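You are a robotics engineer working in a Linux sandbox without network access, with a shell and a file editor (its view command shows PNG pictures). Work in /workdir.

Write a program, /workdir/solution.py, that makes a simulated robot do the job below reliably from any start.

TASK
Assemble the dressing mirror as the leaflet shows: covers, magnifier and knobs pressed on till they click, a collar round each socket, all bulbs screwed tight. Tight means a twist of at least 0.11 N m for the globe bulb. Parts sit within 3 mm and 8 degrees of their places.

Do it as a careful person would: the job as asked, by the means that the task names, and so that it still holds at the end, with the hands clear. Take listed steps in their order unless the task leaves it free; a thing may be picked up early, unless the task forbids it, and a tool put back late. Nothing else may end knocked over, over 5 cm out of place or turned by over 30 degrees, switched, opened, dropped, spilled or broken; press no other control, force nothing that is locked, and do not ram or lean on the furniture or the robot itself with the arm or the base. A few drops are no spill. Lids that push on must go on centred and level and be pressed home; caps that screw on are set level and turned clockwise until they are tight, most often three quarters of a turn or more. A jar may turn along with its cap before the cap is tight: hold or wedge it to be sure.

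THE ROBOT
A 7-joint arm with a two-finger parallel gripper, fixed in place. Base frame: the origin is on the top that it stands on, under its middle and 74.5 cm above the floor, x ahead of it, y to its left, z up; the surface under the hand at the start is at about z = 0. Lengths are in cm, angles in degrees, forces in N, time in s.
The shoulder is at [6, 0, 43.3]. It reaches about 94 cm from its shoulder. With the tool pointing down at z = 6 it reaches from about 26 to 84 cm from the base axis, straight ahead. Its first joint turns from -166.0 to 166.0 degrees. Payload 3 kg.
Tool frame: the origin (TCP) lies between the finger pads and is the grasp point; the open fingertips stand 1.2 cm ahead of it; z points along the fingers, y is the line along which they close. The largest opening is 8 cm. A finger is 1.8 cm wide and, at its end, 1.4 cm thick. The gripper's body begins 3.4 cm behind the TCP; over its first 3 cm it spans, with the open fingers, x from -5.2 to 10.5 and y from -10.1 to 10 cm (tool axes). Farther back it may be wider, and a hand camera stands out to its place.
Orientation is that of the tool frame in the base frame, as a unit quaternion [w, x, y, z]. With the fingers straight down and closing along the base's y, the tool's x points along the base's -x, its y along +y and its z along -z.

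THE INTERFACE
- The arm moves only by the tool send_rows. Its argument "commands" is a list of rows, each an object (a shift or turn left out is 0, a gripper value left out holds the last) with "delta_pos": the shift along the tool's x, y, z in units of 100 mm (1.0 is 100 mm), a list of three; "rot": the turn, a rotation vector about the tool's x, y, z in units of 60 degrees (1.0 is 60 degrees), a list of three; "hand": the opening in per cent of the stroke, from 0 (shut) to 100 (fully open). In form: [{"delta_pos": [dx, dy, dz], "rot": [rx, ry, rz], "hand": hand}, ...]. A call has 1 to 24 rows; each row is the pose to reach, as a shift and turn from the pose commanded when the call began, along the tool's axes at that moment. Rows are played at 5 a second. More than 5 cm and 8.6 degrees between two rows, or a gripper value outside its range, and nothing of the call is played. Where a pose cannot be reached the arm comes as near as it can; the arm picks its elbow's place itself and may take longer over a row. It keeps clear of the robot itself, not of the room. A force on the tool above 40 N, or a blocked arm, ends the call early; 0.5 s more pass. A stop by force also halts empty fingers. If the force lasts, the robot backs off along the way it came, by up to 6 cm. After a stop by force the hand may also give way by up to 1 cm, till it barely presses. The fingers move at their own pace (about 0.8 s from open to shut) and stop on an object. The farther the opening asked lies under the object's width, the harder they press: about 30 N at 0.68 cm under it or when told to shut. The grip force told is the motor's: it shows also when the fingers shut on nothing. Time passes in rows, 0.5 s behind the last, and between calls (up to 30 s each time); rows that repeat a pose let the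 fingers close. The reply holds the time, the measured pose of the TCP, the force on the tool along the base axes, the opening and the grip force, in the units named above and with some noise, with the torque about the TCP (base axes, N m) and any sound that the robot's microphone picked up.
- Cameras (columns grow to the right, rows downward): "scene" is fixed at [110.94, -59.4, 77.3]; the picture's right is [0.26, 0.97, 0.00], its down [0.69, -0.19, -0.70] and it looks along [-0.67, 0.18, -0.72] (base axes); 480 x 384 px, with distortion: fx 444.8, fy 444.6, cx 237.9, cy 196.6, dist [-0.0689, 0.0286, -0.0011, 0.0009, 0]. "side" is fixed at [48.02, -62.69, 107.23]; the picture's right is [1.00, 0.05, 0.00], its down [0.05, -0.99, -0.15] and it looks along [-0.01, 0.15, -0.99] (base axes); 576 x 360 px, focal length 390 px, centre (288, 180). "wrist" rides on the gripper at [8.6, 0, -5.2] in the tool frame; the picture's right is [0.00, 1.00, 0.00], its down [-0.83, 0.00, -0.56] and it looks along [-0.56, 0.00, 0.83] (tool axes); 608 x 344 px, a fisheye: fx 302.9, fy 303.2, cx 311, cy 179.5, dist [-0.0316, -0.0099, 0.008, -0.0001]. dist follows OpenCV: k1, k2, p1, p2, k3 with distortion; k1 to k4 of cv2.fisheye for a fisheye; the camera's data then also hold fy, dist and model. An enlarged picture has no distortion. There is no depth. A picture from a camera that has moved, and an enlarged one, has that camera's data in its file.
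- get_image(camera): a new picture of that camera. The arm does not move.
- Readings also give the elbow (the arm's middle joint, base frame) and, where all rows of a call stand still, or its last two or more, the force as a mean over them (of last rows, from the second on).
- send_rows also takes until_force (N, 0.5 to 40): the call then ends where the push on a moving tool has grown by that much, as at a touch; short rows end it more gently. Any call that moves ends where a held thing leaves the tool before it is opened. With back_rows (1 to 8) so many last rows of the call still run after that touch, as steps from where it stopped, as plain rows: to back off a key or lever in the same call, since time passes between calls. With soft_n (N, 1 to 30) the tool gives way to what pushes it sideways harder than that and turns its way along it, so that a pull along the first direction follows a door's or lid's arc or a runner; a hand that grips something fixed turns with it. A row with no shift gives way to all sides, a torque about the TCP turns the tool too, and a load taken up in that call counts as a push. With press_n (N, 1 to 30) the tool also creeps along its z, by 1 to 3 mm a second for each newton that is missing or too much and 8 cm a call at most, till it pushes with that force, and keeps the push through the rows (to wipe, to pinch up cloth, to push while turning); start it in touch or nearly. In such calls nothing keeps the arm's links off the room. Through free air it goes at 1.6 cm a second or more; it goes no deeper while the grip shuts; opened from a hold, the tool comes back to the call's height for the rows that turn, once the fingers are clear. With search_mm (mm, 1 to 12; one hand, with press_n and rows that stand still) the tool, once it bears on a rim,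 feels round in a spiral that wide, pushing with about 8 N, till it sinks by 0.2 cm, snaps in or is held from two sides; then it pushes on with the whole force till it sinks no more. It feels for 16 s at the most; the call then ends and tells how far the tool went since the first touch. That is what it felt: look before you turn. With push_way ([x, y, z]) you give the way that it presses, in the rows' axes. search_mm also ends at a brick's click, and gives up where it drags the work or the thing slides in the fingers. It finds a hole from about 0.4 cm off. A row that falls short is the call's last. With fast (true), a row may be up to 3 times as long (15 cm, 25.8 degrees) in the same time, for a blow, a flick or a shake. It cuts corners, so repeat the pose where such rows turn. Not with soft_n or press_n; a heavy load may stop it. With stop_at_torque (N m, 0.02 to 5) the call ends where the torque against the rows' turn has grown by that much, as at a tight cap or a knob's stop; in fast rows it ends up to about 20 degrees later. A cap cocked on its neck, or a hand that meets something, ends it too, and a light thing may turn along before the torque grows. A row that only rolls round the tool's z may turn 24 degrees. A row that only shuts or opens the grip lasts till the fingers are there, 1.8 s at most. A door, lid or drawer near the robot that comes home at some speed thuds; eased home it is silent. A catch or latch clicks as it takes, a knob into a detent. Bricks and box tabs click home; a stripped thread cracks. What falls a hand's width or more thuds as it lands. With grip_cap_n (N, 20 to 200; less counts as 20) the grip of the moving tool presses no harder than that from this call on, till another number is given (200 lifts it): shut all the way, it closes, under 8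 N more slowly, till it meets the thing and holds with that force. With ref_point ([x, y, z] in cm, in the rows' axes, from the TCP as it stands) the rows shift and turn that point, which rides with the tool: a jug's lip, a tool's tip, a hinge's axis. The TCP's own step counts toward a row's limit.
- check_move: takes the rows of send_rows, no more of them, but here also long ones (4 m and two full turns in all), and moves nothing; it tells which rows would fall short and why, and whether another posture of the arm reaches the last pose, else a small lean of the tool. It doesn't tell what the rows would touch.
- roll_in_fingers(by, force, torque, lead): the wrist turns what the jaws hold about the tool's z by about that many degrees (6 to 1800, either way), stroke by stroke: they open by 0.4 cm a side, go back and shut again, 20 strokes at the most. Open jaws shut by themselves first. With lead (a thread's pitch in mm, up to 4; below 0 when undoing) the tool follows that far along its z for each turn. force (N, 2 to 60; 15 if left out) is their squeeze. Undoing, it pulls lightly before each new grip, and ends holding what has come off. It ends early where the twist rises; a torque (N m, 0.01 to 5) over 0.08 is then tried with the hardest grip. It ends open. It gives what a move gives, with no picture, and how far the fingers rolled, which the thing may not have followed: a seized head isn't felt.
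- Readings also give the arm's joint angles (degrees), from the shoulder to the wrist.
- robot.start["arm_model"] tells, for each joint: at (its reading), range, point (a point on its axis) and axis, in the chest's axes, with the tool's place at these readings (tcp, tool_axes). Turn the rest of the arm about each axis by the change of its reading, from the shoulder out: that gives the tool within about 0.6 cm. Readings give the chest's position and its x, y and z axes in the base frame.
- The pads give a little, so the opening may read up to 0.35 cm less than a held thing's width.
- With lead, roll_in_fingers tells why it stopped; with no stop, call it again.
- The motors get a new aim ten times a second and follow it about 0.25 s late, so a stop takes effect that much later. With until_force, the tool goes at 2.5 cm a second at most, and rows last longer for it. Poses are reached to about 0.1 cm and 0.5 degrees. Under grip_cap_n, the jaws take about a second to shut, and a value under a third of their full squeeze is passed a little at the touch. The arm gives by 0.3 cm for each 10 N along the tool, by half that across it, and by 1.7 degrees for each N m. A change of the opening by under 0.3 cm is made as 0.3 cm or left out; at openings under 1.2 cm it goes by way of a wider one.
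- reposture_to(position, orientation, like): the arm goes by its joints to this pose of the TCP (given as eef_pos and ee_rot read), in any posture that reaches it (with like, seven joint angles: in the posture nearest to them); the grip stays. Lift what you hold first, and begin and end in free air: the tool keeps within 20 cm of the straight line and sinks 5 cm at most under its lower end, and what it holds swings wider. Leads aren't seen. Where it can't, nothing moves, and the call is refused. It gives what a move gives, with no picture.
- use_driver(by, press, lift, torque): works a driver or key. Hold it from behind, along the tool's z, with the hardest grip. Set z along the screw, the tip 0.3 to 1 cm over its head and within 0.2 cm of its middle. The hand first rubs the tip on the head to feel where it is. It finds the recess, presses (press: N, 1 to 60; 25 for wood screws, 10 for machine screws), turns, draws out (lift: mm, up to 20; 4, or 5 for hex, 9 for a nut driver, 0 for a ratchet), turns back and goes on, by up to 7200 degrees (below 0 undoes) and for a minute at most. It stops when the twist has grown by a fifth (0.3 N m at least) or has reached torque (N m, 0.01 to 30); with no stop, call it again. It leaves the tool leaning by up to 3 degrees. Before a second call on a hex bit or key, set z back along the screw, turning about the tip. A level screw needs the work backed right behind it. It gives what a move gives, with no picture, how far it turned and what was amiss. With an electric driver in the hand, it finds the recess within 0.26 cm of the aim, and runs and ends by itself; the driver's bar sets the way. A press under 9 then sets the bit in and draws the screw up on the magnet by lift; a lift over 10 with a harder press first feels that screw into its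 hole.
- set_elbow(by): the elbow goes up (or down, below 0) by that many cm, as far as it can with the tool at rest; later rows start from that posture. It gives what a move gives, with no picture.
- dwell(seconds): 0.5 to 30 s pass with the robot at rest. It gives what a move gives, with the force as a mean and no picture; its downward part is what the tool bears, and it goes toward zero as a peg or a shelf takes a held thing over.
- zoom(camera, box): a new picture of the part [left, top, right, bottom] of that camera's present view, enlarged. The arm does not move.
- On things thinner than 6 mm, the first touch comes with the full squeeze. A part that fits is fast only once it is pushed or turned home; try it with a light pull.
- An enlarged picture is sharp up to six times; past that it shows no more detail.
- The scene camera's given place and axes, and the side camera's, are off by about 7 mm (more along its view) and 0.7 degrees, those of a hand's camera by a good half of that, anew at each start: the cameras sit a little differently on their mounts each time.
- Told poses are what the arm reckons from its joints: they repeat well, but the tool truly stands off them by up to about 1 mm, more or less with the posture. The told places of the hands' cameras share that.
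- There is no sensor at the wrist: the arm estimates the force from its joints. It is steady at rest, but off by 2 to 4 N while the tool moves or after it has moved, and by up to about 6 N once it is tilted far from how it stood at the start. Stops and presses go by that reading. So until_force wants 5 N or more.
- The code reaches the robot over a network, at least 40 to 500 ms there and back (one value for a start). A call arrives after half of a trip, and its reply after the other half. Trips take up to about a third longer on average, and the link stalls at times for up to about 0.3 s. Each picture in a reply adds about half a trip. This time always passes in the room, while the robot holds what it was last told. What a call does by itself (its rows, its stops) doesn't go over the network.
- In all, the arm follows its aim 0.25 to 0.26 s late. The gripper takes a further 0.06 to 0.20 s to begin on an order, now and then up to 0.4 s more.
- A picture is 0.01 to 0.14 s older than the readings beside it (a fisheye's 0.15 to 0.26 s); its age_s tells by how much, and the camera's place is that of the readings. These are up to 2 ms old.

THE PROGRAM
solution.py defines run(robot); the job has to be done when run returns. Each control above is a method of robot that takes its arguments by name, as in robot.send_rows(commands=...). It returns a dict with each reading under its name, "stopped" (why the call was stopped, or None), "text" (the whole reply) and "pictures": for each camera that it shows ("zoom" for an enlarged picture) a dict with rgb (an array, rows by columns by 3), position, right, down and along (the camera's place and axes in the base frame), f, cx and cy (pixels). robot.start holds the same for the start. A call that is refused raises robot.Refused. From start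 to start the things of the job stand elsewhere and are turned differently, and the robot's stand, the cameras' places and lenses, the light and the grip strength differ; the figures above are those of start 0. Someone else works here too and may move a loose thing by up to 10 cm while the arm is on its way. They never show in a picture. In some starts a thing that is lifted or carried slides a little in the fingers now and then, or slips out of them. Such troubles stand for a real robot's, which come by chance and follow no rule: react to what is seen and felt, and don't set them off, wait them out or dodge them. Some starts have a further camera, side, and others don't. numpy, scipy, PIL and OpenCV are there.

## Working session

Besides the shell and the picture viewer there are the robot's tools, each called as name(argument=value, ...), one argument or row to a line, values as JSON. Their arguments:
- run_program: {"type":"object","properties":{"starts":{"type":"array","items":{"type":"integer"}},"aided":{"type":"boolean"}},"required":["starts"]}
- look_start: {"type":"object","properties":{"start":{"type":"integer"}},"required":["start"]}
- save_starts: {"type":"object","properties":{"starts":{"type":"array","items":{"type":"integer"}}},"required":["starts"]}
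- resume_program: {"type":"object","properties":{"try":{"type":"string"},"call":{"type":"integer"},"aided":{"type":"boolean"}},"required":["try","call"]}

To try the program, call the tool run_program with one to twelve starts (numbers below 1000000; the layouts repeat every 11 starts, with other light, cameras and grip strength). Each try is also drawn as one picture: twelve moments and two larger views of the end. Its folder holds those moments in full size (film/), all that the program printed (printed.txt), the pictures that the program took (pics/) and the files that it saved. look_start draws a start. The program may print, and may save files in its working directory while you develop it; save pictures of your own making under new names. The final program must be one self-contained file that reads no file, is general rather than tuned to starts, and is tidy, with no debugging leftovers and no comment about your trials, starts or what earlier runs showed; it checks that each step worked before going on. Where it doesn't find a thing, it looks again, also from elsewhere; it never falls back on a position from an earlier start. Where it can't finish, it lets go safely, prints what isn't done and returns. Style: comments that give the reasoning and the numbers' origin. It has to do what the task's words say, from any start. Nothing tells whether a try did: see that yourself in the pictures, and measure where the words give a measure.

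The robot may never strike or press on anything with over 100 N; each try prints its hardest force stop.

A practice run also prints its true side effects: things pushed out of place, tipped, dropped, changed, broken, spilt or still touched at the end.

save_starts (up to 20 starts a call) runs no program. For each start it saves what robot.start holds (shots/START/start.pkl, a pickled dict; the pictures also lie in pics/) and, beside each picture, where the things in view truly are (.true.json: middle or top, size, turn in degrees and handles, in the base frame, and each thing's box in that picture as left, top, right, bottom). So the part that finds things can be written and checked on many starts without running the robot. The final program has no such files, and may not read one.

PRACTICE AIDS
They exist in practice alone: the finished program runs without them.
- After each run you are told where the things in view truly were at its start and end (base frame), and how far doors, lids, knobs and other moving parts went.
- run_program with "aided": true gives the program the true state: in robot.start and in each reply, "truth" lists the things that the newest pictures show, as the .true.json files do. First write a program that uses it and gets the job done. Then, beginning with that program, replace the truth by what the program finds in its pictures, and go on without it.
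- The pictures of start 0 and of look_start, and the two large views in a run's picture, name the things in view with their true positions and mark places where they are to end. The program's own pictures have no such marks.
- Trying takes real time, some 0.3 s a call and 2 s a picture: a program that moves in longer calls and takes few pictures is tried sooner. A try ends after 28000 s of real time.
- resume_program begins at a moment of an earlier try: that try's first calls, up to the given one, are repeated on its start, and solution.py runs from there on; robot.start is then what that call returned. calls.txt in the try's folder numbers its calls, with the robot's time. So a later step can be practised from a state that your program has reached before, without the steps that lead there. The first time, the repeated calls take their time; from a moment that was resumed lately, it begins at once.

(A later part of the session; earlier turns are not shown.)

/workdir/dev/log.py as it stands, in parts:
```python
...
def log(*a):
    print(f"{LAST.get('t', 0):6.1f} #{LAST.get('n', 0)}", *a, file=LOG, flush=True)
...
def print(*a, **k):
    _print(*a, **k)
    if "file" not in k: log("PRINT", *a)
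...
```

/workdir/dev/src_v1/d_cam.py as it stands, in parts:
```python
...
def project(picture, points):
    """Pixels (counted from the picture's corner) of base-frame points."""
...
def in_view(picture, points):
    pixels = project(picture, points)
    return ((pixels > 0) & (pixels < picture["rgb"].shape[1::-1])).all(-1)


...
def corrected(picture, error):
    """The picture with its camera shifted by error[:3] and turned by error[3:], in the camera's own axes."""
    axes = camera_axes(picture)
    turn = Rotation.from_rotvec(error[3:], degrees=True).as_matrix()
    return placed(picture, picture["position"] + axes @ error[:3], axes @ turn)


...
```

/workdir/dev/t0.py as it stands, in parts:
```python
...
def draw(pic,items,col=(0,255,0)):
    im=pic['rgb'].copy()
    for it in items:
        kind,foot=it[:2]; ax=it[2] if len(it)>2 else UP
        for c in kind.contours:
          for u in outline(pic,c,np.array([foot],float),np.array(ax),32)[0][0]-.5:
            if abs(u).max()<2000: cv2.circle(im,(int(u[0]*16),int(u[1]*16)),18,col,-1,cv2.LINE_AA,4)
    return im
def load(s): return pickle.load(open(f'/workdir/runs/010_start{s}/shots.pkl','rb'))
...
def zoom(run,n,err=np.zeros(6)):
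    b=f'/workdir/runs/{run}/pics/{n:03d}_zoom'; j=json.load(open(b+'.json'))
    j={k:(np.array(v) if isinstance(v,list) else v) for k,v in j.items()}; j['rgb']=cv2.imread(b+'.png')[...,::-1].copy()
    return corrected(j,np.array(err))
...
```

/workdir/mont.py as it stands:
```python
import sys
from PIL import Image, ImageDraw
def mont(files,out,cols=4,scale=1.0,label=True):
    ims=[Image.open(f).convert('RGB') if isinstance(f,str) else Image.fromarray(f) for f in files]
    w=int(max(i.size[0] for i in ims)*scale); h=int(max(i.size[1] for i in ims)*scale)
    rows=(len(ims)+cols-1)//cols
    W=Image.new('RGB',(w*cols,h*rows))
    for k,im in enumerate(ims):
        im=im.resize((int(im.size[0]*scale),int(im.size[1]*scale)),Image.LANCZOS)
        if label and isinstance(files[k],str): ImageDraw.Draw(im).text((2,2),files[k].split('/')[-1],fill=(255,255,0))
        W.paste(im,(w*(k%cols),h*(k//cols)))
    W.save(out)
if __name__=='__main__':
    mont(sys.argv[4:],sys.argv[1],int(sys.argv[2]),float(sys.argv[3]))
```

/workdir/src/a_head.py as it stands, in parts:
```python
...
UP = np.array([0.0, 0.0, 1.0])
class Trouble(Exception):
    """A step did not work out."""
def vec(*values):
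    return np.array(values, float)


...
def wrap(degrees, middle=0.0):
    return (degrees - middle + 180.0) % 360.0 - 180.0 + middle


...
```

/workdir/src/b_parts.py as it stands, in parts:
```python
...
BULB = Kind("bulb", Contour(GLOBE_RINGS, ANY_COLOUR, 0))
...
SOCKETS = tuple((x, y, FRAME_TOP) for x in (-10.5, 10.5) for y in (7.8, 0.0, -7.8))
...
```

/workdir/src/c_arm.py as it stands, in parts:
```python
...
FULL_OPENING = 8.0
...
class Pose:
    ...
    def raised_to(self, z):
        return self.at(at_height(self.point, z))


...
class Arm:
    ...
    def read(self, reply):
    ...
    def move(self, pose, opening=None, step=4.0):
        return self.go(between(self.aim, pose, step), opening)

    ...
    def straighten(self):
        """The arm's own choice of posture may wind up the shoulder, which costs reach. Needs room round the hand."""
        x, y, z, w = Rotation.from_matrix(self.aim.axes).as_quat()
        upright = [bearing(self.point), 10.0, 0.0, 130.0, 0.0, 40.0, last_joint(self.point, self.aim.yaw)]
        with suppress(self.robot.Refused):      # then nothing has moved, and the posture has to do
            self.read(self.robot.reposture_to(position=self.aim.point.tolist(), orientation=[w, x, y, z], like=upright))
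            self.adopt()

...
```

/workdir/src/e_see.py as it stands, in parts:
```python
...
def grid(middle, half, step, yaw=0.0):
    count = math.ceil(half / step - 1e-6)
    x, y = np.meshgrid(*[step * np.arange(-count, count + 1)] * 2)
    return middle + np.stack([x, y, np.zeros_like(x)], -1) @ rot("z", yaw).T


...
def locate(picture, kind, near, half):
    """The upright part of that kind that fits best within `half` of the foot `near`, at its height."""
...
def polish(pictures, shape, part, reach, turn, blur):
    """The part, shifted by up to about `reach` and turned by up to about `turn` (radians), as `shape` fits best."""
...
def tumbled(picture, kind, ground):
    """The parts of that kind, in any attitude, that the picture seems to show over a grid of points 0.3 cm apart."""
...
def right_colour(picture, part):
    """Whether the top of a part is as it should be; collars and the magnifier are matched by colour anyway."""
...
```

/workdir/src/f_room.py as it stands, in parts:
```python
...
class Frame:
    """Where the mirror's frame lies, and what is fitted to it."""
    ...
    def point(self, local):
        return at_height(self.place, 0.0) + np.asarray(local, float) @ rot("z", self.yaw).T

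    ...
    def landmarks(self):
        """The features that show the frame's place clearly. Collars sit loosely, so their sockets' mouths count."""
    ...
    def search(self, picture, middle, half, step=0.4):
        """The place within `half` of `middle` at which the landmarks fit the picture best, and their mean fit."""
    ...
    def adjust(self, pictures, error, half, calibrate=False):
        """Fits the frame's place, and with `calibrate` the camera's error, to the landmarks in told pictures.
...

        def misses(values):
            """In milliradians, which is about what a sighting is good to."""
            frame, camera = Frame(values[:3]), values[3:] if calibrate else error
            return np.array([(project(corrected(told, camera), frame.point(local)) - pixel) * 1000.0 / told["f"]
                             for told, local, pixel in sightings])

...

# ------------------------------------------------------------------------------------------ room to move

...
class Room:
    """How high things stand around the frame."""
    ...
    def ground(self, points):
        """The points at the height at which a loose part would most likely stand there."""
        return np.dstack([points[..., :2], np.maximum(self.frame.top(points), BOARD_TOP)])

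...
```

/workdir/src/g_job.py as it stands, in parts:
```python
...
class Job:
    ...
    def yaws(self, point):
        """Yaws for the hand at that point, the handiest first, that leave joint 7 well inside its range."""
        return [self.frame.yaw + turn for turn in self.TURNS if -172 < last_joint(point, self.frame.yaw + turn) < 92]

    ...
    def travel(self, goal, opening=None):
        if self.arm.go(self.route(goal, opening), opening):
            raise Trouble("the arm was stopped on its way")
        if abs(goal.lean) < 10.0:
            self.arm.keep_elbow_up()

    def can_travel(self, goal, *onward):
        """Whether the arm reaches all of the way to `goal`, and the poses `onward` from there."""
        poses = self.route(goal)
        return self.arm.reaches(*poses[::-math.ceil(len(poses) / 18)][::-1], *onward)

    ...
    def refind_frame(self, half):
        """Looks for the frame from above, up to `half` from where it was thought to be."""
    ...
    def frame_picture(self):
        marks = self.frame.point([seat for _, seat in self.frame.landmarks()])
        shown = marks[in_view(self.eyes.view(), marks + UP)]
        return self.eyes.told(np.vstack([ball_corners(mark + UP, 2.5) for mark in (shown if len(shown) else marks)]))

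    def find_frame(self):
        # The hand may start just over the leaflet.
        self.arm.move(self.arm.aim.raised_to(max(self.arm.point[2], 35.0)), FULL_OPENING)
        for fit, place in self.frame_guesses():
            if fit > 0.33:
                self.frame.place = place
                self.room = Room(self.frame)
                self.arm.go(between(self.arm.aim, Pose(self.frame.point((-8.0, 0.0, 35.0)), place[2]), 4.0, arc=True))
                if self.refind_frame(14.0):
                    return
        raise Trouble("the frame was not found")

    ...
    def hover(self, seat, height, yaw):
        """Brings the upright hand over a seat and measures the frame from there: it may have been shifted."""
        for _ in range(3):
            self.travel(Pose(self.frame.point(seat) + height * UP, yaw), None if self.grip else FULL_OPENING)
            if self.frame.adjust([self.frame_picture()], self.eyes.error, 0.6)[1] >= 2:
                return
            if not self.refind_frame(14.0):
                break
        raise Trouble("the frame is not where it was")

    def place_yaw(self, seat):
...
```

```bash
cd /workdir && grep -v -E "LOW ELBOW|check:" runs/022_start5/log.txt | sed -n '/ 28[0-9]\.. #/,/ 45[0-9]\.. #/p' | cut -c1-330 | head -40;  grep -h -E "adjust" runs/022_start5/log.txt | cut -c1-60 | tr '\n' ';'
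```

```text
 281.9 #71     roll {'by': np.float64(1568.5714285714278), 'force': 15, 'torque': 0.3, 'lead': 2.8000000000000003} p [ 34.3  -38.83   7.76] F [ 0.1 -0.1  1.5] w 6.58 ff 0.1  the twist at the wrist rose to the torque asked for  fingers rolled: 1059.0 | strokes: 8
 286.9 #74     set_ {'by': 20} p [ 34.53 -38.81  16.12] F [-1.2  0.   1.3] w 7.97 ff 0.1   SHORT 
 286.9 #75 adjust [ 44.93 -38.41   1.89] 8 
 286.9 #76 seated bulb [-0.02 -0.03  0.09] 0.72
 286.9 #77 PLAN bulb r 76.4 lean 0 turn 0 grip 0 [0.   0.   5.05] 5.7
 295.5 #80 close bulb [ 75.89 -30.93   0.8 ] 0.56 moved [ 0.01 -0.03  0.  ]
 295.5 #81 PLAN bulb r 76.4 lean 0 turn 0 grip 0 [0.   0.   5.05] 5.7
 302.4 #83     send {'until_force': 7.0} p [ 75.88 -30.9    5.88] F [-1.1  0.4  0.6] w 5.66 ff 0.0    
 304.1 #84     send {'grip_cap_n': 25} p [ 75.89 -30.92   5.9 ] F [-1.1  0.   1.2] w 4.35 ff 23.4    
 305.9 #85 held [0.  0.  5.1] joints [-24.  69.   0.  60.  -0.  51. -26.]
 308.0 #87 FORCED DROP bulb [28.11  4.22 10.77]
 308.0 #87 PRINT Trying again: forced drop.
 314.7 #96 survey [ 72.85 -33.25] mag55 col67 col65 col65 col64 col56 col54 kno71 kno58 cov48 cov47 bul53 bul48? bul45 bul41
 322.2 #98 adjust [ 44.91 -38.39   1.91] 6 
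 322.2 #99 seated bulb [-0.03 -0.49  0.24] 0.15
 335.5 #105 examine bulb [ 75.85 -30.91   0.88] fit 0.62 tilt 0 moved [-0.04 -0.01  0.08]
 335.5 #106 PLAN bulb r 76.4 lean 0 turn 0 grip 0 [0.   0.   5.05] 5.7
 345.9 #108     send {'until_force': 7.0} p [ 75.85 -30.88   5.96] F [ 0.2 -0.3  1.4] w 5.66 ff 0.1    
 347.7 #109     send {'grip_cap_n': 25} p [ 75.85 -30.88   5.96] F [ 0.  -0.2  1.5] w 4.34 ff 22.3    
 349.5 #110 held [ 0.01 -0.    5.08] joints [-24.  68.  -1.  60.   1.  51. -26.]
 354.3 #113 adjust [ 44.96 -38.36   1.94] 3 
 357.0 #115 grip [-0.04  0.02  0.05  0.38  0.8 ] [0.52 0.52] 
 360.3 #116 lined (-10.5, -7.8, 2.8) turn 0 lean 0.0 seat pose [ 34.74 -46.51   7.88] off [ 0.03 -0.01] joints [-56.  34.  -2. 125.   3.  21. -62.]
 363.5 #117     send {'until_force': 6.0} p [ 34.65 -46.5    8.84] F [-0.2  0.2  2. ] w 4.34 ff 23.0  stopped in row 12: TOUCH  
 444.0 #120     roll {'by': np.float64(1491.4285714285725), 'force': 15, 'torque': 0.3, 'lead': 2.8000000000000003} p [ 34.52 -46.5    7.85] F [0.1 0.4 0.8] w 6.66 ff 0.0  the twist at the wrist rose to the torque asked for  fingers rolled: 1058.0 | strokes: 8
 449.4 #123     set_ {'by': 20} p [ 34.73 -46.51  16.06] F [-0.8  1.6  1.9] w 7.95 ff 0.1   SHORT 
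 449.4 #124 adjust [ 44.84 -38.35   1.86] 3 
 449.4 #125 seated bulb [0.01 0.03 0.1 ] 0.69
 449.4 #126 PLAN bulb r 77.2 lean 0 turn 0 grip 0 [0.   0.   5.05] 5.7
 456.6 #128 close bulb [ 66.83 -47.51   0.8 ] 0.64 moved [ 0.   -0.01  0.  ]
   9.9 #5 adjust [ 44.84 -38.26   1.99] 7 ;  32.0 #18 adjust [ 44.97 -38.46   2.13] 40 [-0.27  0.01  0.;  32.0 #18 adjust [ 44.97 -38.46   2.12] 39 [-0.26 -0.01  0.;  71.3 #41 adjust [ 44.98 -38.47   2.14] 4 ; 171.4 #51 adjust [ 44.94 -38.44   2.12] 9 ; 193.0 #64 adjust [ 44.94 -38.43   2.12] 2 ; 286.9 #75 adjust [ 44.93 -38.41   1.89] 8 ; 322.2 #98 adjust [ 44.91 -38.39   1.91] 6 ; 354.3 #113 adjust [ 44.96 -38.36   1.94] 3 ; 449.4 #124 adjust [ 44.84 -38.35   1.86] 3 ; 469.9 #136 adjust [ 44.86 -38.37   1.92] 6 ; 577.2 #147 adjust [ 44.88 -38.31   1.95] 6 ; 606.3 #168 adjust [ 44.88 -38.3    1.86] 4 ; 635.9 #183 adjust [ 44.89 -38.32   1.82] 4 ; 762.1 #196 adjust [ 44.66 -38.03   2.77] 4 ; 784.8 #220 adjust [ 44.64 -38.03   2.85] 3 ; 892.7 #231 adjust [ 44.67 -37.96   2.98] 5 ;
```

```bash
cd /workdir && ls runs/022_start2/pics | sed -n 1,400p | awk -F_ '$1>=195 && $1<=243' | tr '\n' ' '; cat dev/t0.py | head -30
```

```text
195_zoom.json 195_zoom.png 198_zoom.json 198_zoom.png 200_zoom.json 200_zoom.png 202_zoom.json 202_zoom.png 214_zoom.json 214_zoom.png 215_zoom.json 215_zoom.png 218_zoom.json 218_zoom.png 231_zoom.json 231_zoom.png 232_zoom.json 232_zoom.png 233_zoom.json 233_zoom.png 234_zoom.json 234_zoom.png 236_zoom.json 236_zoom.png 237_zoom.json 237_zoom.png 240_zoom.json 240_zoom.png 241_zoom.json 241_zoom.png 242_zoom.json 242_zoom.png 243_zoom.json 243_zoom.png import sys,pickle,time,glob,json; sys.path.insert(0,'/workdir')
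from mont import mont
for f in sorted(glob.glob('/workdir/src/*.py')): exec(open(f).read())
np.set_printoptions(precision=2,suppress=True,linewidth=170)
def draw(pic,items,col=(0,255,0)):
    im=pic['rgb'].copy()
    for it in items:
        kind,foot=it[:2]; ax=it[2] if len(it)>2 else UP
        for c in kind.contours:
          for u in outline(pic,c,np.array([foot],float),np.array(ax),32)[0][0]-.5:
            if abs(u).max()<2000: cv2.circle(im,(int(u[0]*16),int(u[1]*16)),18,col,-1,cv2.LINE_AA,4)
    return im
def load(s): return pickle.load(open(f'/workdir/runs/010_start{s}/shots.pkl','rb'))
def kept(run,tag=None):
    K=[k for k in pickle.load(open(f'/workdir/runs/{run}/kept.pkl','rb')) if tag in (None,k['tag'])]
    for k in K: k['rgb']=cv2.imdecode(np.frombuffer(k.pop('jpg'),np.uint8),1)
    return K
def zoom(run,n,err=np.zeros(6)):
    b=f'/workdir/runs/{run}/pics/{n:03d}_zoom'; j=json.load(open(b+'.json'))
    j={k:(np.array(v) if isinstance(v,list) else v) for k,v in j.items()}; j['rgb']=cv2.imread(b+'.png')[...,::-1].copy()
    return corrected(j,np.array(err))
STARTS=(0,1,2,3,4,5,6,7,8,10)
KINDS={k.name:k for k in STEPS}
```

```bash
cd /workdir && grep -E "adjust.*\[.*\[" runs/022_start2/log.txt | tail -1; cat > dev/x5.py <<'E'
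exec(open('/workdir/dev/t0.py').read())
import re
line=[l for l in open('/workdir/runs/022_start2/log.txt') if re.search(r'adjust.*\[.*\[',l)][-1]
err=np.array(re.findall(r'\[([^\]]*)\]',line)[1].split(),float)
ims=[]
fr=Frame((38.84,-40.33,0.38)); room=Room(fr)
for n in (195,198,200,202):
    p=zoom('022_start2',n,err)
    g=room.ground(grid(vec(47,-37,0.8),5,0.3))
    parts=tumbled(p,BULB,g)
    parts=sorted(parts,key=lambda q:-q.fit)[:4]
    pol=[polish([p],BULB.silhouette,q,0.4,0.3,0.1) for q in parts]
    print(n,[(q.middle,round(q.fit,2),round(r.fit,2),right_colour(p,r)) for q,r in zip(parts,pol)])
    ims.append(draw(p,[(BULB,q.foot,q.axis) for q in pol]))
h=max(i.shape[0] for i in ims); w=max(i.shape[1] for i in ims)
ims=[cv2.copyMakeBorder(i,0,h-i.shape[0],0,w-i.shape[1],0) for i in ims]
cv2.imwrite('/workdir/pics/x5.png',np.vstack([np.hstack(ims[:2]),np.hstack(ims[2:])])[...,::-1])
E
python3 dev/x5.py
```

```text
  41.5 #23 adjust [ 38.89 -40.33  -0.23] 40 [ 0.56  0.46  0.05  0.06 -0.08 -0.19]
195 [(array([ 48.5, -41.2,   4.4]), 0.33, 0.36, True), (array([ 48.2, -35.5,   5.9]), 0.27, 0.23, True)]
198 [(array([ 45.5, -34.9,   7.8]), 0.3, 0.32, True), (array([ 48.2, -31.9,   4.4]), 0.28, 0.32, True), (array([ 47.3, -34.6,   5.9]), 0.27, 0.3, True)]
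200 [(array([ 48.5, -41.2,   4.4]), 0.33, 0.35, True), (array([ 48.2, -35.5,   5.9]), 0.29, 0.23, True)]
202 [(array([ 48.2, -40.9,   4.4]), 0.28, 0.26, True)]
```

View /workdir/pics/x5.png

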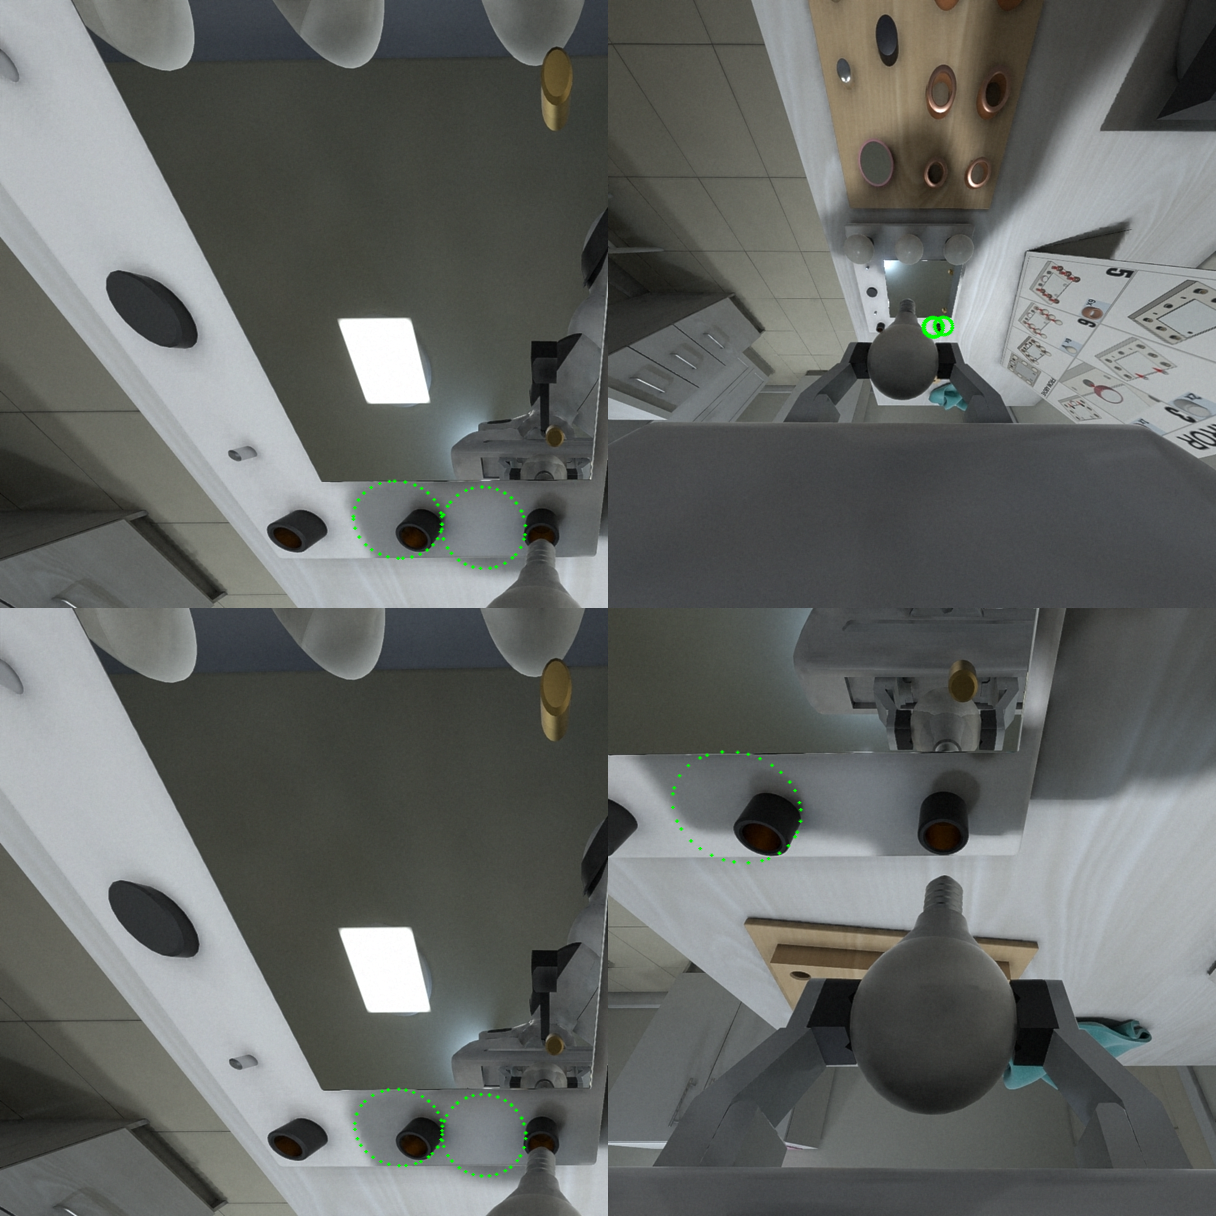

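```bash
cd /workdir && grep -v -E "LOW ELBOW|check:" runs/022_start2/log.txt | sed -n '/ 4[4-9][0-9]\.. #/,/ 69[0-9]\.. #/p' | cut -c1-200 | head -40; cat > dev/x6.py <<'E'
exec(open('/workdir/dev/t0.py').read())
err=[ 0.56,0.46,0.05,0.06,-0.08,-0.19]
fr=Frame((38.84,-40.33,0.3))
for s in SOCKETS[:3]: fr.fitted.add((BULB,s))
for n in (195,200):
    p=zoom('022_start2',n,err)
    print(n,p['f'],p['rgb'].shape,p['position'])
    for kind,seat in fr.landmarks():
        v=in_view(p,fr.point(seat)+kind.middle*UP)
        m=locate(p,kind,fr.point(seat),0.6)
        print('  ',kind.name,seat,v,m.foot-fr.point(seat),round(m.fit,2))
E
python3 dev/x6.py
```

```text
 445.1 #114     roll {'by': np.float64(1542.8571428571424), 'force': 15, 'torque': 0.3, 'lead': 2.8000000000000003} p [ 28.38 -48.15   7.91] F [-3.6 -1.2 -0.7] w 6.5 ff 0.0    fingers rolled: 1040.0 |
 469.1 #115     roll {'by': np.float64(437.14285714285774), 'force': 15, 'torque': 0.3, 'lead': 2.8000000000000003} p [ 28.39 -48.12   7.82] F [-1.   0.6 -1. ] w 6.55 ff 0.0  the twist at the wrist ro
 474.7 #118     set_ {'by': 20} p [ 28.43 -48.14  16.13] F [-2.  -0.8  1. ] w 7.96 ff 0.0   SHORT 
 474.7 #119 adjust [ 38.8  -40.34  -0.21] 7 
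 474.7 #120 seated bulb [ 0.06 -0.    0.05] 0.66
 474.7 #121 PLAN bulb r 79.1 lean 15 turn -23 grip 15 [1.42 0.   5.07] 5.7
 484.2 #124     set_ {'by': 20} p [ 74.85 -29.69  14.1 ] F [-1.9 -0.1 -0.1] w 7.96 ff 0.1   SHORT 
 484.2 #125 close bulb [ 78.66 -31.32   0.8 ] 0.46 moved [ 0.03 -0.01  0.  ]
 484.2 #126 PLAN bulb r 79.1 lean 15 turn -23 grip 15 [1.42 0.   5.07] 5.7
 491.3 #128     send {'until_force': 7.0} p [ 78.77 -31.37   6.09] F [-1.3  1.2  0.7] w 5.69 ff 0.0    
 492.9 #129     send {'grip_cap_n': 25} p [ 78.78 -31.38   6.11] F [-1.   1.2  0.3] w 4.29 ff 22.6    
 494.8 #130 held [1.49 0.   5.1 ] joints [ 131.  -77. -140.   64.  -57.   42.   24.]
 496.8 #132 FORCED DROP bulb [36.09  8.3  11.  ]
 496.8 #132 PRINT Trying again: forced drop.
 507.0 #137     set_ {'by': 20} p [ 38.82 -45.3   34.04] F [-3.7 -1.6  0.1] w 5.59 ff 0.0   SHORT 
 511.6 #138     repo {'position': [38.7802356659059, -45.3401003742373, 34.00542602560277], 'orientation': [np.float64(0.0), np.float64(0.001869524986534162), np.float64(0.9999982524366353), np.float6
 515.6 #144 survey [ 74.93 -32.2 ] mag53 col68 col68 col66 col64 col62 col46 kno71 kno55 cov48 cov46 bul51 bul47? bul41
 522.4 #146 adjust [ 38.91 -40.47  -0.48] 4 
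 522.4 #147 seated bulb [-0.23  0.02 -1.09] 0.06
 534.2 #153 examine bulb [ 78.81 -31.38   1.06] fit 0.54 tilt 0 moved [-0.14 -0.05  0.26]
 534.2 #154 PLAN bulb r 79.3 lean 15 turn -23 grip 15 [1.42 0.   5.07] 5.7
 545.6 #156     send {'until_force': 7.0} p [ 78.86 -31.45   6.33] F [-1.   0.4  2.1] w 5.69 ff 0.0    
 547.2 #157     send {'grip_cap_n': 25} p [ 78.89 -31.44   6.36] F [-2.5 -1.1  0.2] w 4.29 ff 24.2    
 549.2 #158 held [1.44 0.   5.1 ] joints [-22.  67.  -2.  67.   2.  31.  -1.]
 553.0 #161 adjust [ 38.91 -40.47  -0.48] 0 
 557.4 #164 search 0.35 [ 38.91 -40.07   2.  ]
 557.4 #164 adjust [ 39.   -40.41  -0.11] 5 
 562.5 #166 adjust [ 39.   -40.41  -0.11] 0 
 566.9 #169 search 0.35 [ 39.   -40.41   2.  ]
 566.9 #169 adjust [ 38.96 -40.41  -0.11] 5 
 572.0 #171 adjust [ 38.88 -40.46  -0.18] 4 
 574.9 #173 grip [-0.01 -0.05  0.03  0.66 -1.88] [0.5  0.52] 
 578.1 #174 lined (10.5, 7.8, 2.8) turn 0 lean 15.0 seat pose [ 49.48 -32.7    8.1 ] off [0.02 0.02] joints [-58.  35.  18. 133.   2.   3. -45.]
 581.3 #175     send {'until_force': 6.0} p [ 49.46 -32.67   9.23] F [-2.3  0.6  0.4] w 4.29 ff 23.6  stopped in row 12: TOUCH  
 586.4 #176     send {'press_n': 10, 'search_mm': 4.0} p [ 49.37 -32.52   9.21] F [-4.   2.4  0.4] w 4.29 ff 23.9  stopped in row 6: it sank and bears again, or is held from two sides; the commanded p
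 656.0 #179     roll {'by': np.float64(1542.8571428571424), 'force': 15, 'torque': 0.3, 'lead': 2.8000000000000003} p [ 49.34 -32.5    7.75] F [-0.7 -0.6 -0.9] w 6.53 ff 0.0    fingers rolled: 1080.0 
 679.0 #180     roll {'by': np.float64(231.4285714285719), 'force': 15, 'torque': 0.3, 'lead': 2.8000000000000003} p [ 49.34 -32.51   7.76] F [-2.6 -1.2 -1.8] w 6.58 ff 0.1  the twist at the wrist ros
 682.8 #183 adjust [ 38.79 -40.41   0.22] 4 
 682.8 #184 seated bulb [0.02 0.05 0.19] 0.64
 682.8 #185 PLAN bulb r 81.7 lean 15 turn -29 grip 15 [1.42 0.   5.07] 5.7
195 256.2 (608, 608, 3) [ 41.23 -32.06  18.08]
   stud (-5.0, 8.6, 3.2) True [ 0.08 -0.07  0.  ] 0.48
   stud (5.0, 8.6, 3.2) True [ 0.17 -0.12  0.  ] 0.68
   boss (0.0, -8.6, 2.8) True [-0.05 -0.34  0.  ] 0.79
   bulb (-10.5, 7.8, 2.8) False [-0.93 -0.93  0.  ] 0.0
   bulb (-10.5, 0.0, 2.8) False [-0.93 -0.93  0.  ] 0.0
   bulb (-10.5, -7.8, 2.8) False [-0.93 -0.93  0.  ] 0.0
   socket (10.5, 7.8, 2.8) True [ 0.19 -0.16  0.  ] 0.5
   socket (10.5, 0.0, 2.8) True [ 0.16 -0.28  0.  ] 0.76
   socket (10.5, -7.8, 2.8) True [ 0.12 -0.44  0.  ] 0.8
200 256.2 (608, 608, 3) [ 41.26 -32.04  18.09]
   stud (-5.0, 8.6, 3.2) True [-0.01 -0.07  0.  ] 0.53
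   stud (5.0, 8.6, 3.2) True [ 0.2  -0.11  0.  ] 0.69
   boss (0.0, -8.6, 2.8) True [-0.03 -0.32  0.  ] 0.79
   bulb (-10.5, 7.8, 2.8) False [-0.93 -0.93  0.  ] 0.0
   bulb (-10.5, 0.0, 2.8) False [-0.93 -0.93  0.  ] 0.0
   bulb (-10.5, -7.8, 2.8) False [-0.93 -0.93  0.  ] 0.0
   socket (10.5, 7.8, 2.8) True [ 0.19 -0.17  0.  ] 0.49
   socket (10.5, 0.0, 2.8) True [ 0.16 -0.27  0.  ] 0.76
   socket (10.5, -7.8, 2.8) True [ 0.12 -0.39  0.  ] 0.8
```

```bash
cd /workdir && grep -E "held|lined" runs/022_start2/log.txt | head -9 | sed -E 's/^ *([0-9.]+) .*joints/\1/' ; python3 - <<'E'
import pickle,glob
for f in sorted(glob.glob('/workdir/shots/*/start.pkl'),key=lambda f:int(f.split('/')[-2]))[:11]:
    s=pickle.load(open(f,'rb')); print(f.split('/')[-2],s['joint angles'],s['eef_pos'])
E
for r in runs/016_* runs/010_start2 runs/014_start13; do echo $r $(grep -E "held|lined" $r/log.txt | sed -E 's/.*joints \[ *//' | awk '{printf "%s ", $3}'); done
```

```text
82.6 [ 124.  -64. -142.   84.  -48.   48.   -0.]
95.7 [  91.  -25. -158.  149.  -53.   12.  -15.]
226.0 [ 120.  -69. -141.   76.  -48.   52.   -9.]
239.0 [  92.  -29. -159.  140.  -38.   16.  -33.]
359.8 [ 120.  -74. -143.   63.  -44.   56.  -19.]
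372.9 [  88.  -36. -157.  127.  -34.   23.  -41.]
494.8 [ 131.  -77. -140.   64.  -57.   42.   24.]
549.2 [-22.  67.  -2.  67.   2.  31.  -1.]
578.1 [-58.  35.  18. 133.   2.   3. -45.]
0 [-51.4, 0.1, -0.2, 148.6, 0.0, 31.5, -51.6] [33.36, -34.56, 25.65]
1 [-13.4, 1.7, -0.7, 140.4, -0.5, 37.8, -14.1] [52.65, -11.87, 28.76]
2 [40.7, -6.2, -51.7, 151.0, -8.9, 33.1, -3.4] [47.99, -7.17, 26.88]
3 [12.1, -6.6, 2.6, 150.5, 0.5, 36.1, 14.2] [47.31, 10.75, 28.78]
4 [14.5, -7.3, 2.7, 150.2, 0.6, 37.1, 16.7] [46.8, 12.61, 29.32]
5 [-46.1, -3.6, 0.0, 147.5, 0.0, 36.2, -46.1] [36.76, -31.95, 28.53]
6 [-32.9, 8.6, 3.9, 138.8, -1.1, 32.6, -28.1] [49.19, -23.84, 24.7]
7 [-65.6, -4.4, -0.2, 141.4, 0.0, 43.0, -65.7] [25.15, -42.73, 32.29]
8 [-44.2, -14.2, -0.2, 150.5, 0.0, 43.8, -44.3] [35.64, -29.09, 33.23]
9 [-82.3, 1.5, -0.8, 136.5, 0.0, 42.0, -83.1] [11.99, -49.37, 30.96]
10 [-77.0, -16.9, -1.1, 158.7, -0.5, 38.2, -77.5] [13.88, -36.87, 30.15]
runs/016_start12 -5. -4. -6. -8. -5. 7. -3. -8. -3. -10. send 0. -10. 1. -10. 4. -10. 5. -8. 1. -6. 4. -2. -12. -7. -8. -7. -7. -8. -7. 14. -6. 28. -5. 37.
runs/016_start14 0. -6. 3. -14. -3. -1. 7. -12. 10. -17. -16. -12. 10. -14. 19. -16. 20. send send 8. -13. 22. -8. 7. -1. -24. -12. -4. -2. -2. -1. 3. 2. 4. 13. 4. 22.
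runs/016_start18 -7. -7. -7. -13. -6. 2. send -2. -12. -2. -14. 6. -15. 16. -17. 15. -18. 8. -17. 3. -12. 23. -6. -22. -16. -10. -9. -8. -9. -11. 10. -9. 9. -2. 44.
runs/016_start21 1. -0. -6. 0. send 1. 18. 0. 1. 1. 1. -2. 1. -1. 0. -2. -0. -4. 1. -1. 0. -7. -0. -2. -1. -7. -5. -6. -8. -6. -6. -6. 12. -4. 36.
runs/010_start2
runs/014_start13 -141. -136. -141. -133. -140. -128. -142. -133. -142. -131. -142. -129. -139. -127. -134. -125. -135. -129. -140. -128. -137. -126. -121. -122. -125. -126. -121. -122. -124. -124. -126. -124. -128. -121.grep: runs/010_start2/log.txt: No such file or directory
```

```bash
cd /workdir && cp src/f_room.py /tmp/f_room_old.py && python3 - <<'E'
def sub(path, old, new):
    s = open(path).read(); assert s.count(old) == 1, (path, old, s.count(old)); open(path, "w").write(s.replace(old, new))
s = open("src/f_room.py").read()
a = s.index("        def misses(values):"); b = s.index("# ------------------------------------------------------------------------------------------ room to move")
s = s[:a] + '''        # The camera's mount is good to about 0.4 cm and 0.4 degrees. Once that is known, the posture still adds 0.1.
        expected, doubt = (np.zeros(6), 0.4) if calibrate else (error, 0.1)

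        def misses(values):
            """In milliradians, which is about what a sighting is good to."""
            frame = Frame(values[:3])
            return np.array([(project(corrected(told, values[3:]), frame.point(local)) - pixel) * 1000.0 / told["f"]
                             for told, local, pixel in sightings])

        def costs(values):
            turn = (values[2] - self.yaw) / 0.5     # between two looks the frame seldom turns by half a degree
            return np.concatenate([misses(values).ravel(), (values[3:] - expected) / doubt, [turn]])

        values = least_squares(costs, np.concatenate([self.place, error]), loss="soft_l1", f_scale=1.5).x
        agreeing = int((np.linalg.norm(misses(values), axis=1) < 8.0).sum())
        if agreeing >= 2:
            self.place = values[:3]
        return (values[3:] if calibrate else error), agreeing


''' + s[b:]
open("src/f_room.py", "w").write(s)
sub("src/g_job.py", '''        for _ in range(3):
            self.travel(Pose(self.frame.point(seat) + height * UP, yaw), None if self.grip else FULL_OPENING)
            if self.frame.adjust([self.frame_picture()], self.eyes.error, 0.6)[1] >= 2:
                return
            if not self.refind_frame(14.0):
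                break
        raise Trouble("the frame is not where it was")
''', '''        for searched in (False, True):
            point = self.frame.point(seat) + height * UP
            # A held part hides some of the landmarks; with the hand turned, others show.
            others = [other for other in self.yaws(point) if abs(wrap(other - yaw)) > 40.0]
            for pose in (Pose(point, way) for way in [yaw] + others[:2]):
                if pose.yaw == yaw or self.can_travel(pose):
                    self.travel(pose, None if self.grip else FULL_OPENING)
                    if self.frame.adjust([self.frame_picture()], self.eyes.error, 0.6)[1] >= 2:
                        return
            if searched or not self.refind_frame(14.0):
                raise Trouble("the frame is not where it was")
''')
sub("src/g_job.py", '''        self.arm.move(self.arm.aim.raised_to(max(self.arm.point[2], 35.0)), FULL_OPENING)
''', '''        self.arm.move(self.arm.aim.raised_to(max(self.arm.point[2], 35.0)), FULL_OPENING)
        self.arm.straighten()
''')
E
cat > dev/x6.py <<'E'
exec(open('/workdir/dev/t0.py').read())
err=np.array([ 0.56,0.46,0.05,0.06,-0.08,-0.19])
for n in (195,200):
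    fr=Frame((38.91,-40.47,-0.48))
    for s in SOCKETS[:3]: fr.fitted.add((BULB,s))
    p=zoom('022_start2',n)
    print(fr.adjust([p],err,0.6)[1],fr.place)
E
python3 dev/x6.py
```

```text
6 [ 38.91 -40.42  -0.06]
6 [ 38.94 -40.44  -0.04]
```

```bash
cd /workdir && sed -i 's/for n in (195,198,200,202)/for n in (231,232,233,234)/' dev/x5.py && sed -i 's/np.hstack(ims\[2:\])\])\[...,::-1\])/np.hstack(ims[2:])])[::1,::1,::-1])/' dev/x5.py && python3 dev/x5.py && python3 -c "
import cv2; i=cv2.imread('/workdir/pics/x5.png'); cv2.imwrite('/workdir/pics/x5.png',cv2.resize(i,None,fx=.75,fy=.75,interpolation=cv2.INTER_AREA))"
```

```text
231 [(array([ 49.7, -32.2,   7.4]), 0.27, 0.46, True)]
232 [(array([ 49.7, -32.5,   7.4]), 0.27, 0.47, True), (array([ 46.1, -37. ,   7.8]), 0.26, 0.24, True)]
233 []
234 []
```

View /workdir/pics/x5.png

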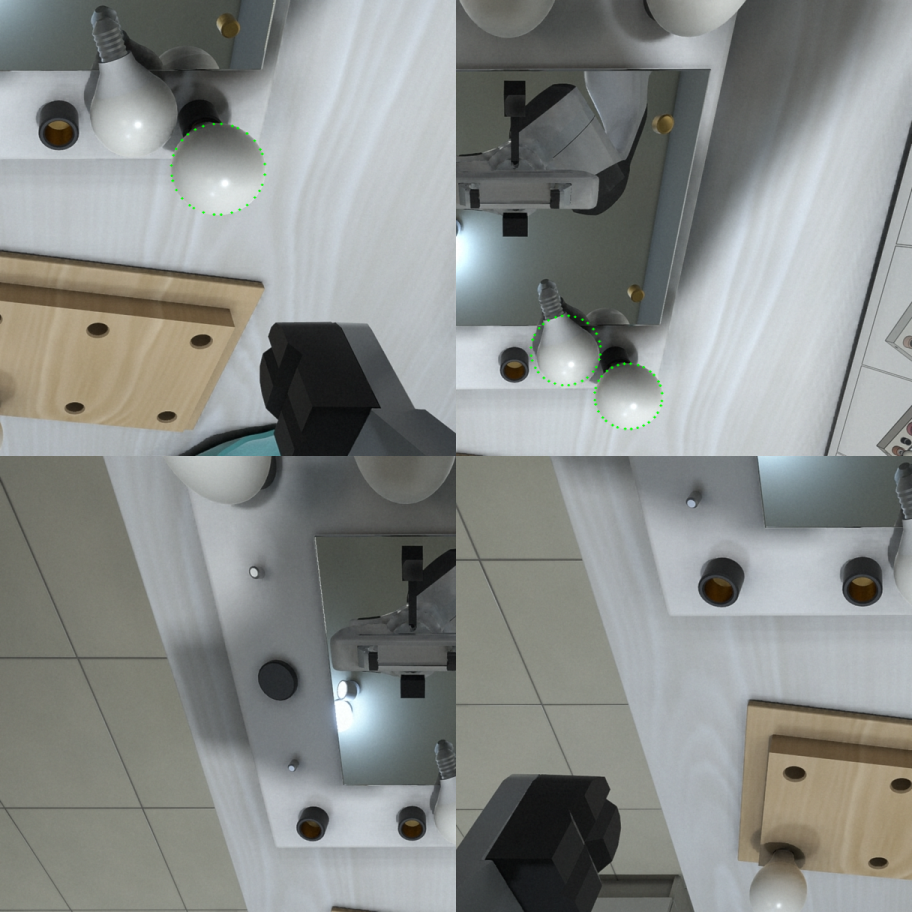

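```bash
cd /workdir && grep -H "SLID" runs/0{16,17,18,20,21,22}_*/log.txt | sed -E 's/runs\///; s/\/log.txt//' | cut -c1-120; python3 - <<'E'
import re,glob,numpy as np
v=[]
for f in glob.glob('/workdir/runs/0[12][0-9]_*/log.txt'):
    if int(f.split('/')[-2][:3])<16: continue
    kind=None
    for l in open(f):
        m=re.search(r'PLAN (\w+)',l)
        if m: kind=m.group(1)
        m=re.search(r' grip \[.*\] \[\s*([\d.]+)\s+([\d.]+)\s*\]',l)
        if m: v.append((kind,float(m.group(1)),float(m.group(2))))
for k in ('cover','magnifier','knob','collar','bulb'):
    a=np.array([x[1:] for x in v if x[0]==k]); print(k,len(a),np.percentile(a[:,0],[0,5,50,95]).round(2),np.percentile(a[:,1]-a[:,0],[50,90,95,100]).round(2))
E
```

```text
016_start21: 536.8 #299 grip [ 0.12  0.01  0.28  0.32 -3.3 ] [0.16 0.35] SLID
018_start9:  88.7 #64 grip [-0.39 -0.    0.33 -0.76 -0.1 ] [0.29 0.52] SLID
020_start3: 776.4 #514 grip [-0.02 -0.04 -0.08 -5.14 -0.14] [0.44 0.58] SLID
020_start9: 597.0 #414 grip [-0.21  0.02  0.28 -1.92  0.1 ] [0.33 0.43] SLID
021_start0: 993.3 #528 grip [-0.21  0.    0.26 -2.44  0.03] [0.32 0.39] SLID
022_start2: 765.7 #245 grip [ 0.07 -0.03 -0.31  0.48 -0.43] [0.34 0.44] SLID
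022_start2: 838.9 #289 grip [ 0.03 -0.01 -0.02  6.87  0.45] [0.33 0.4 ] SLID
022_start2: 909.0 #330 grip [-0.18 -0.03  0.01  0.66 -6.37] [0.12 0.47] SLID
022_start2: 980.5 #374 grip [ 0.08 -0.06 -0.08  6.59 -4.64] [0.18 0.44] SLID
cover 34 [0.29 0.43 0.47 0.56] [0.01 0.05 0.05 0.23]
magnifier 15 [0.43 0.43 0.46 0.49] [0.01 0.02 0.02 0.03]
knob 30 [0.5  0.53 0.63 0.67] [0.   0.01 0.01 0.02]
collar 90 [0.32 0.46 0.56 0.6 ] [0.   0.01 0.02 0.14]
bulb 49 [0.12 0.24 0.42 0.51] [0.01 0.04 0.15 0.35]
```

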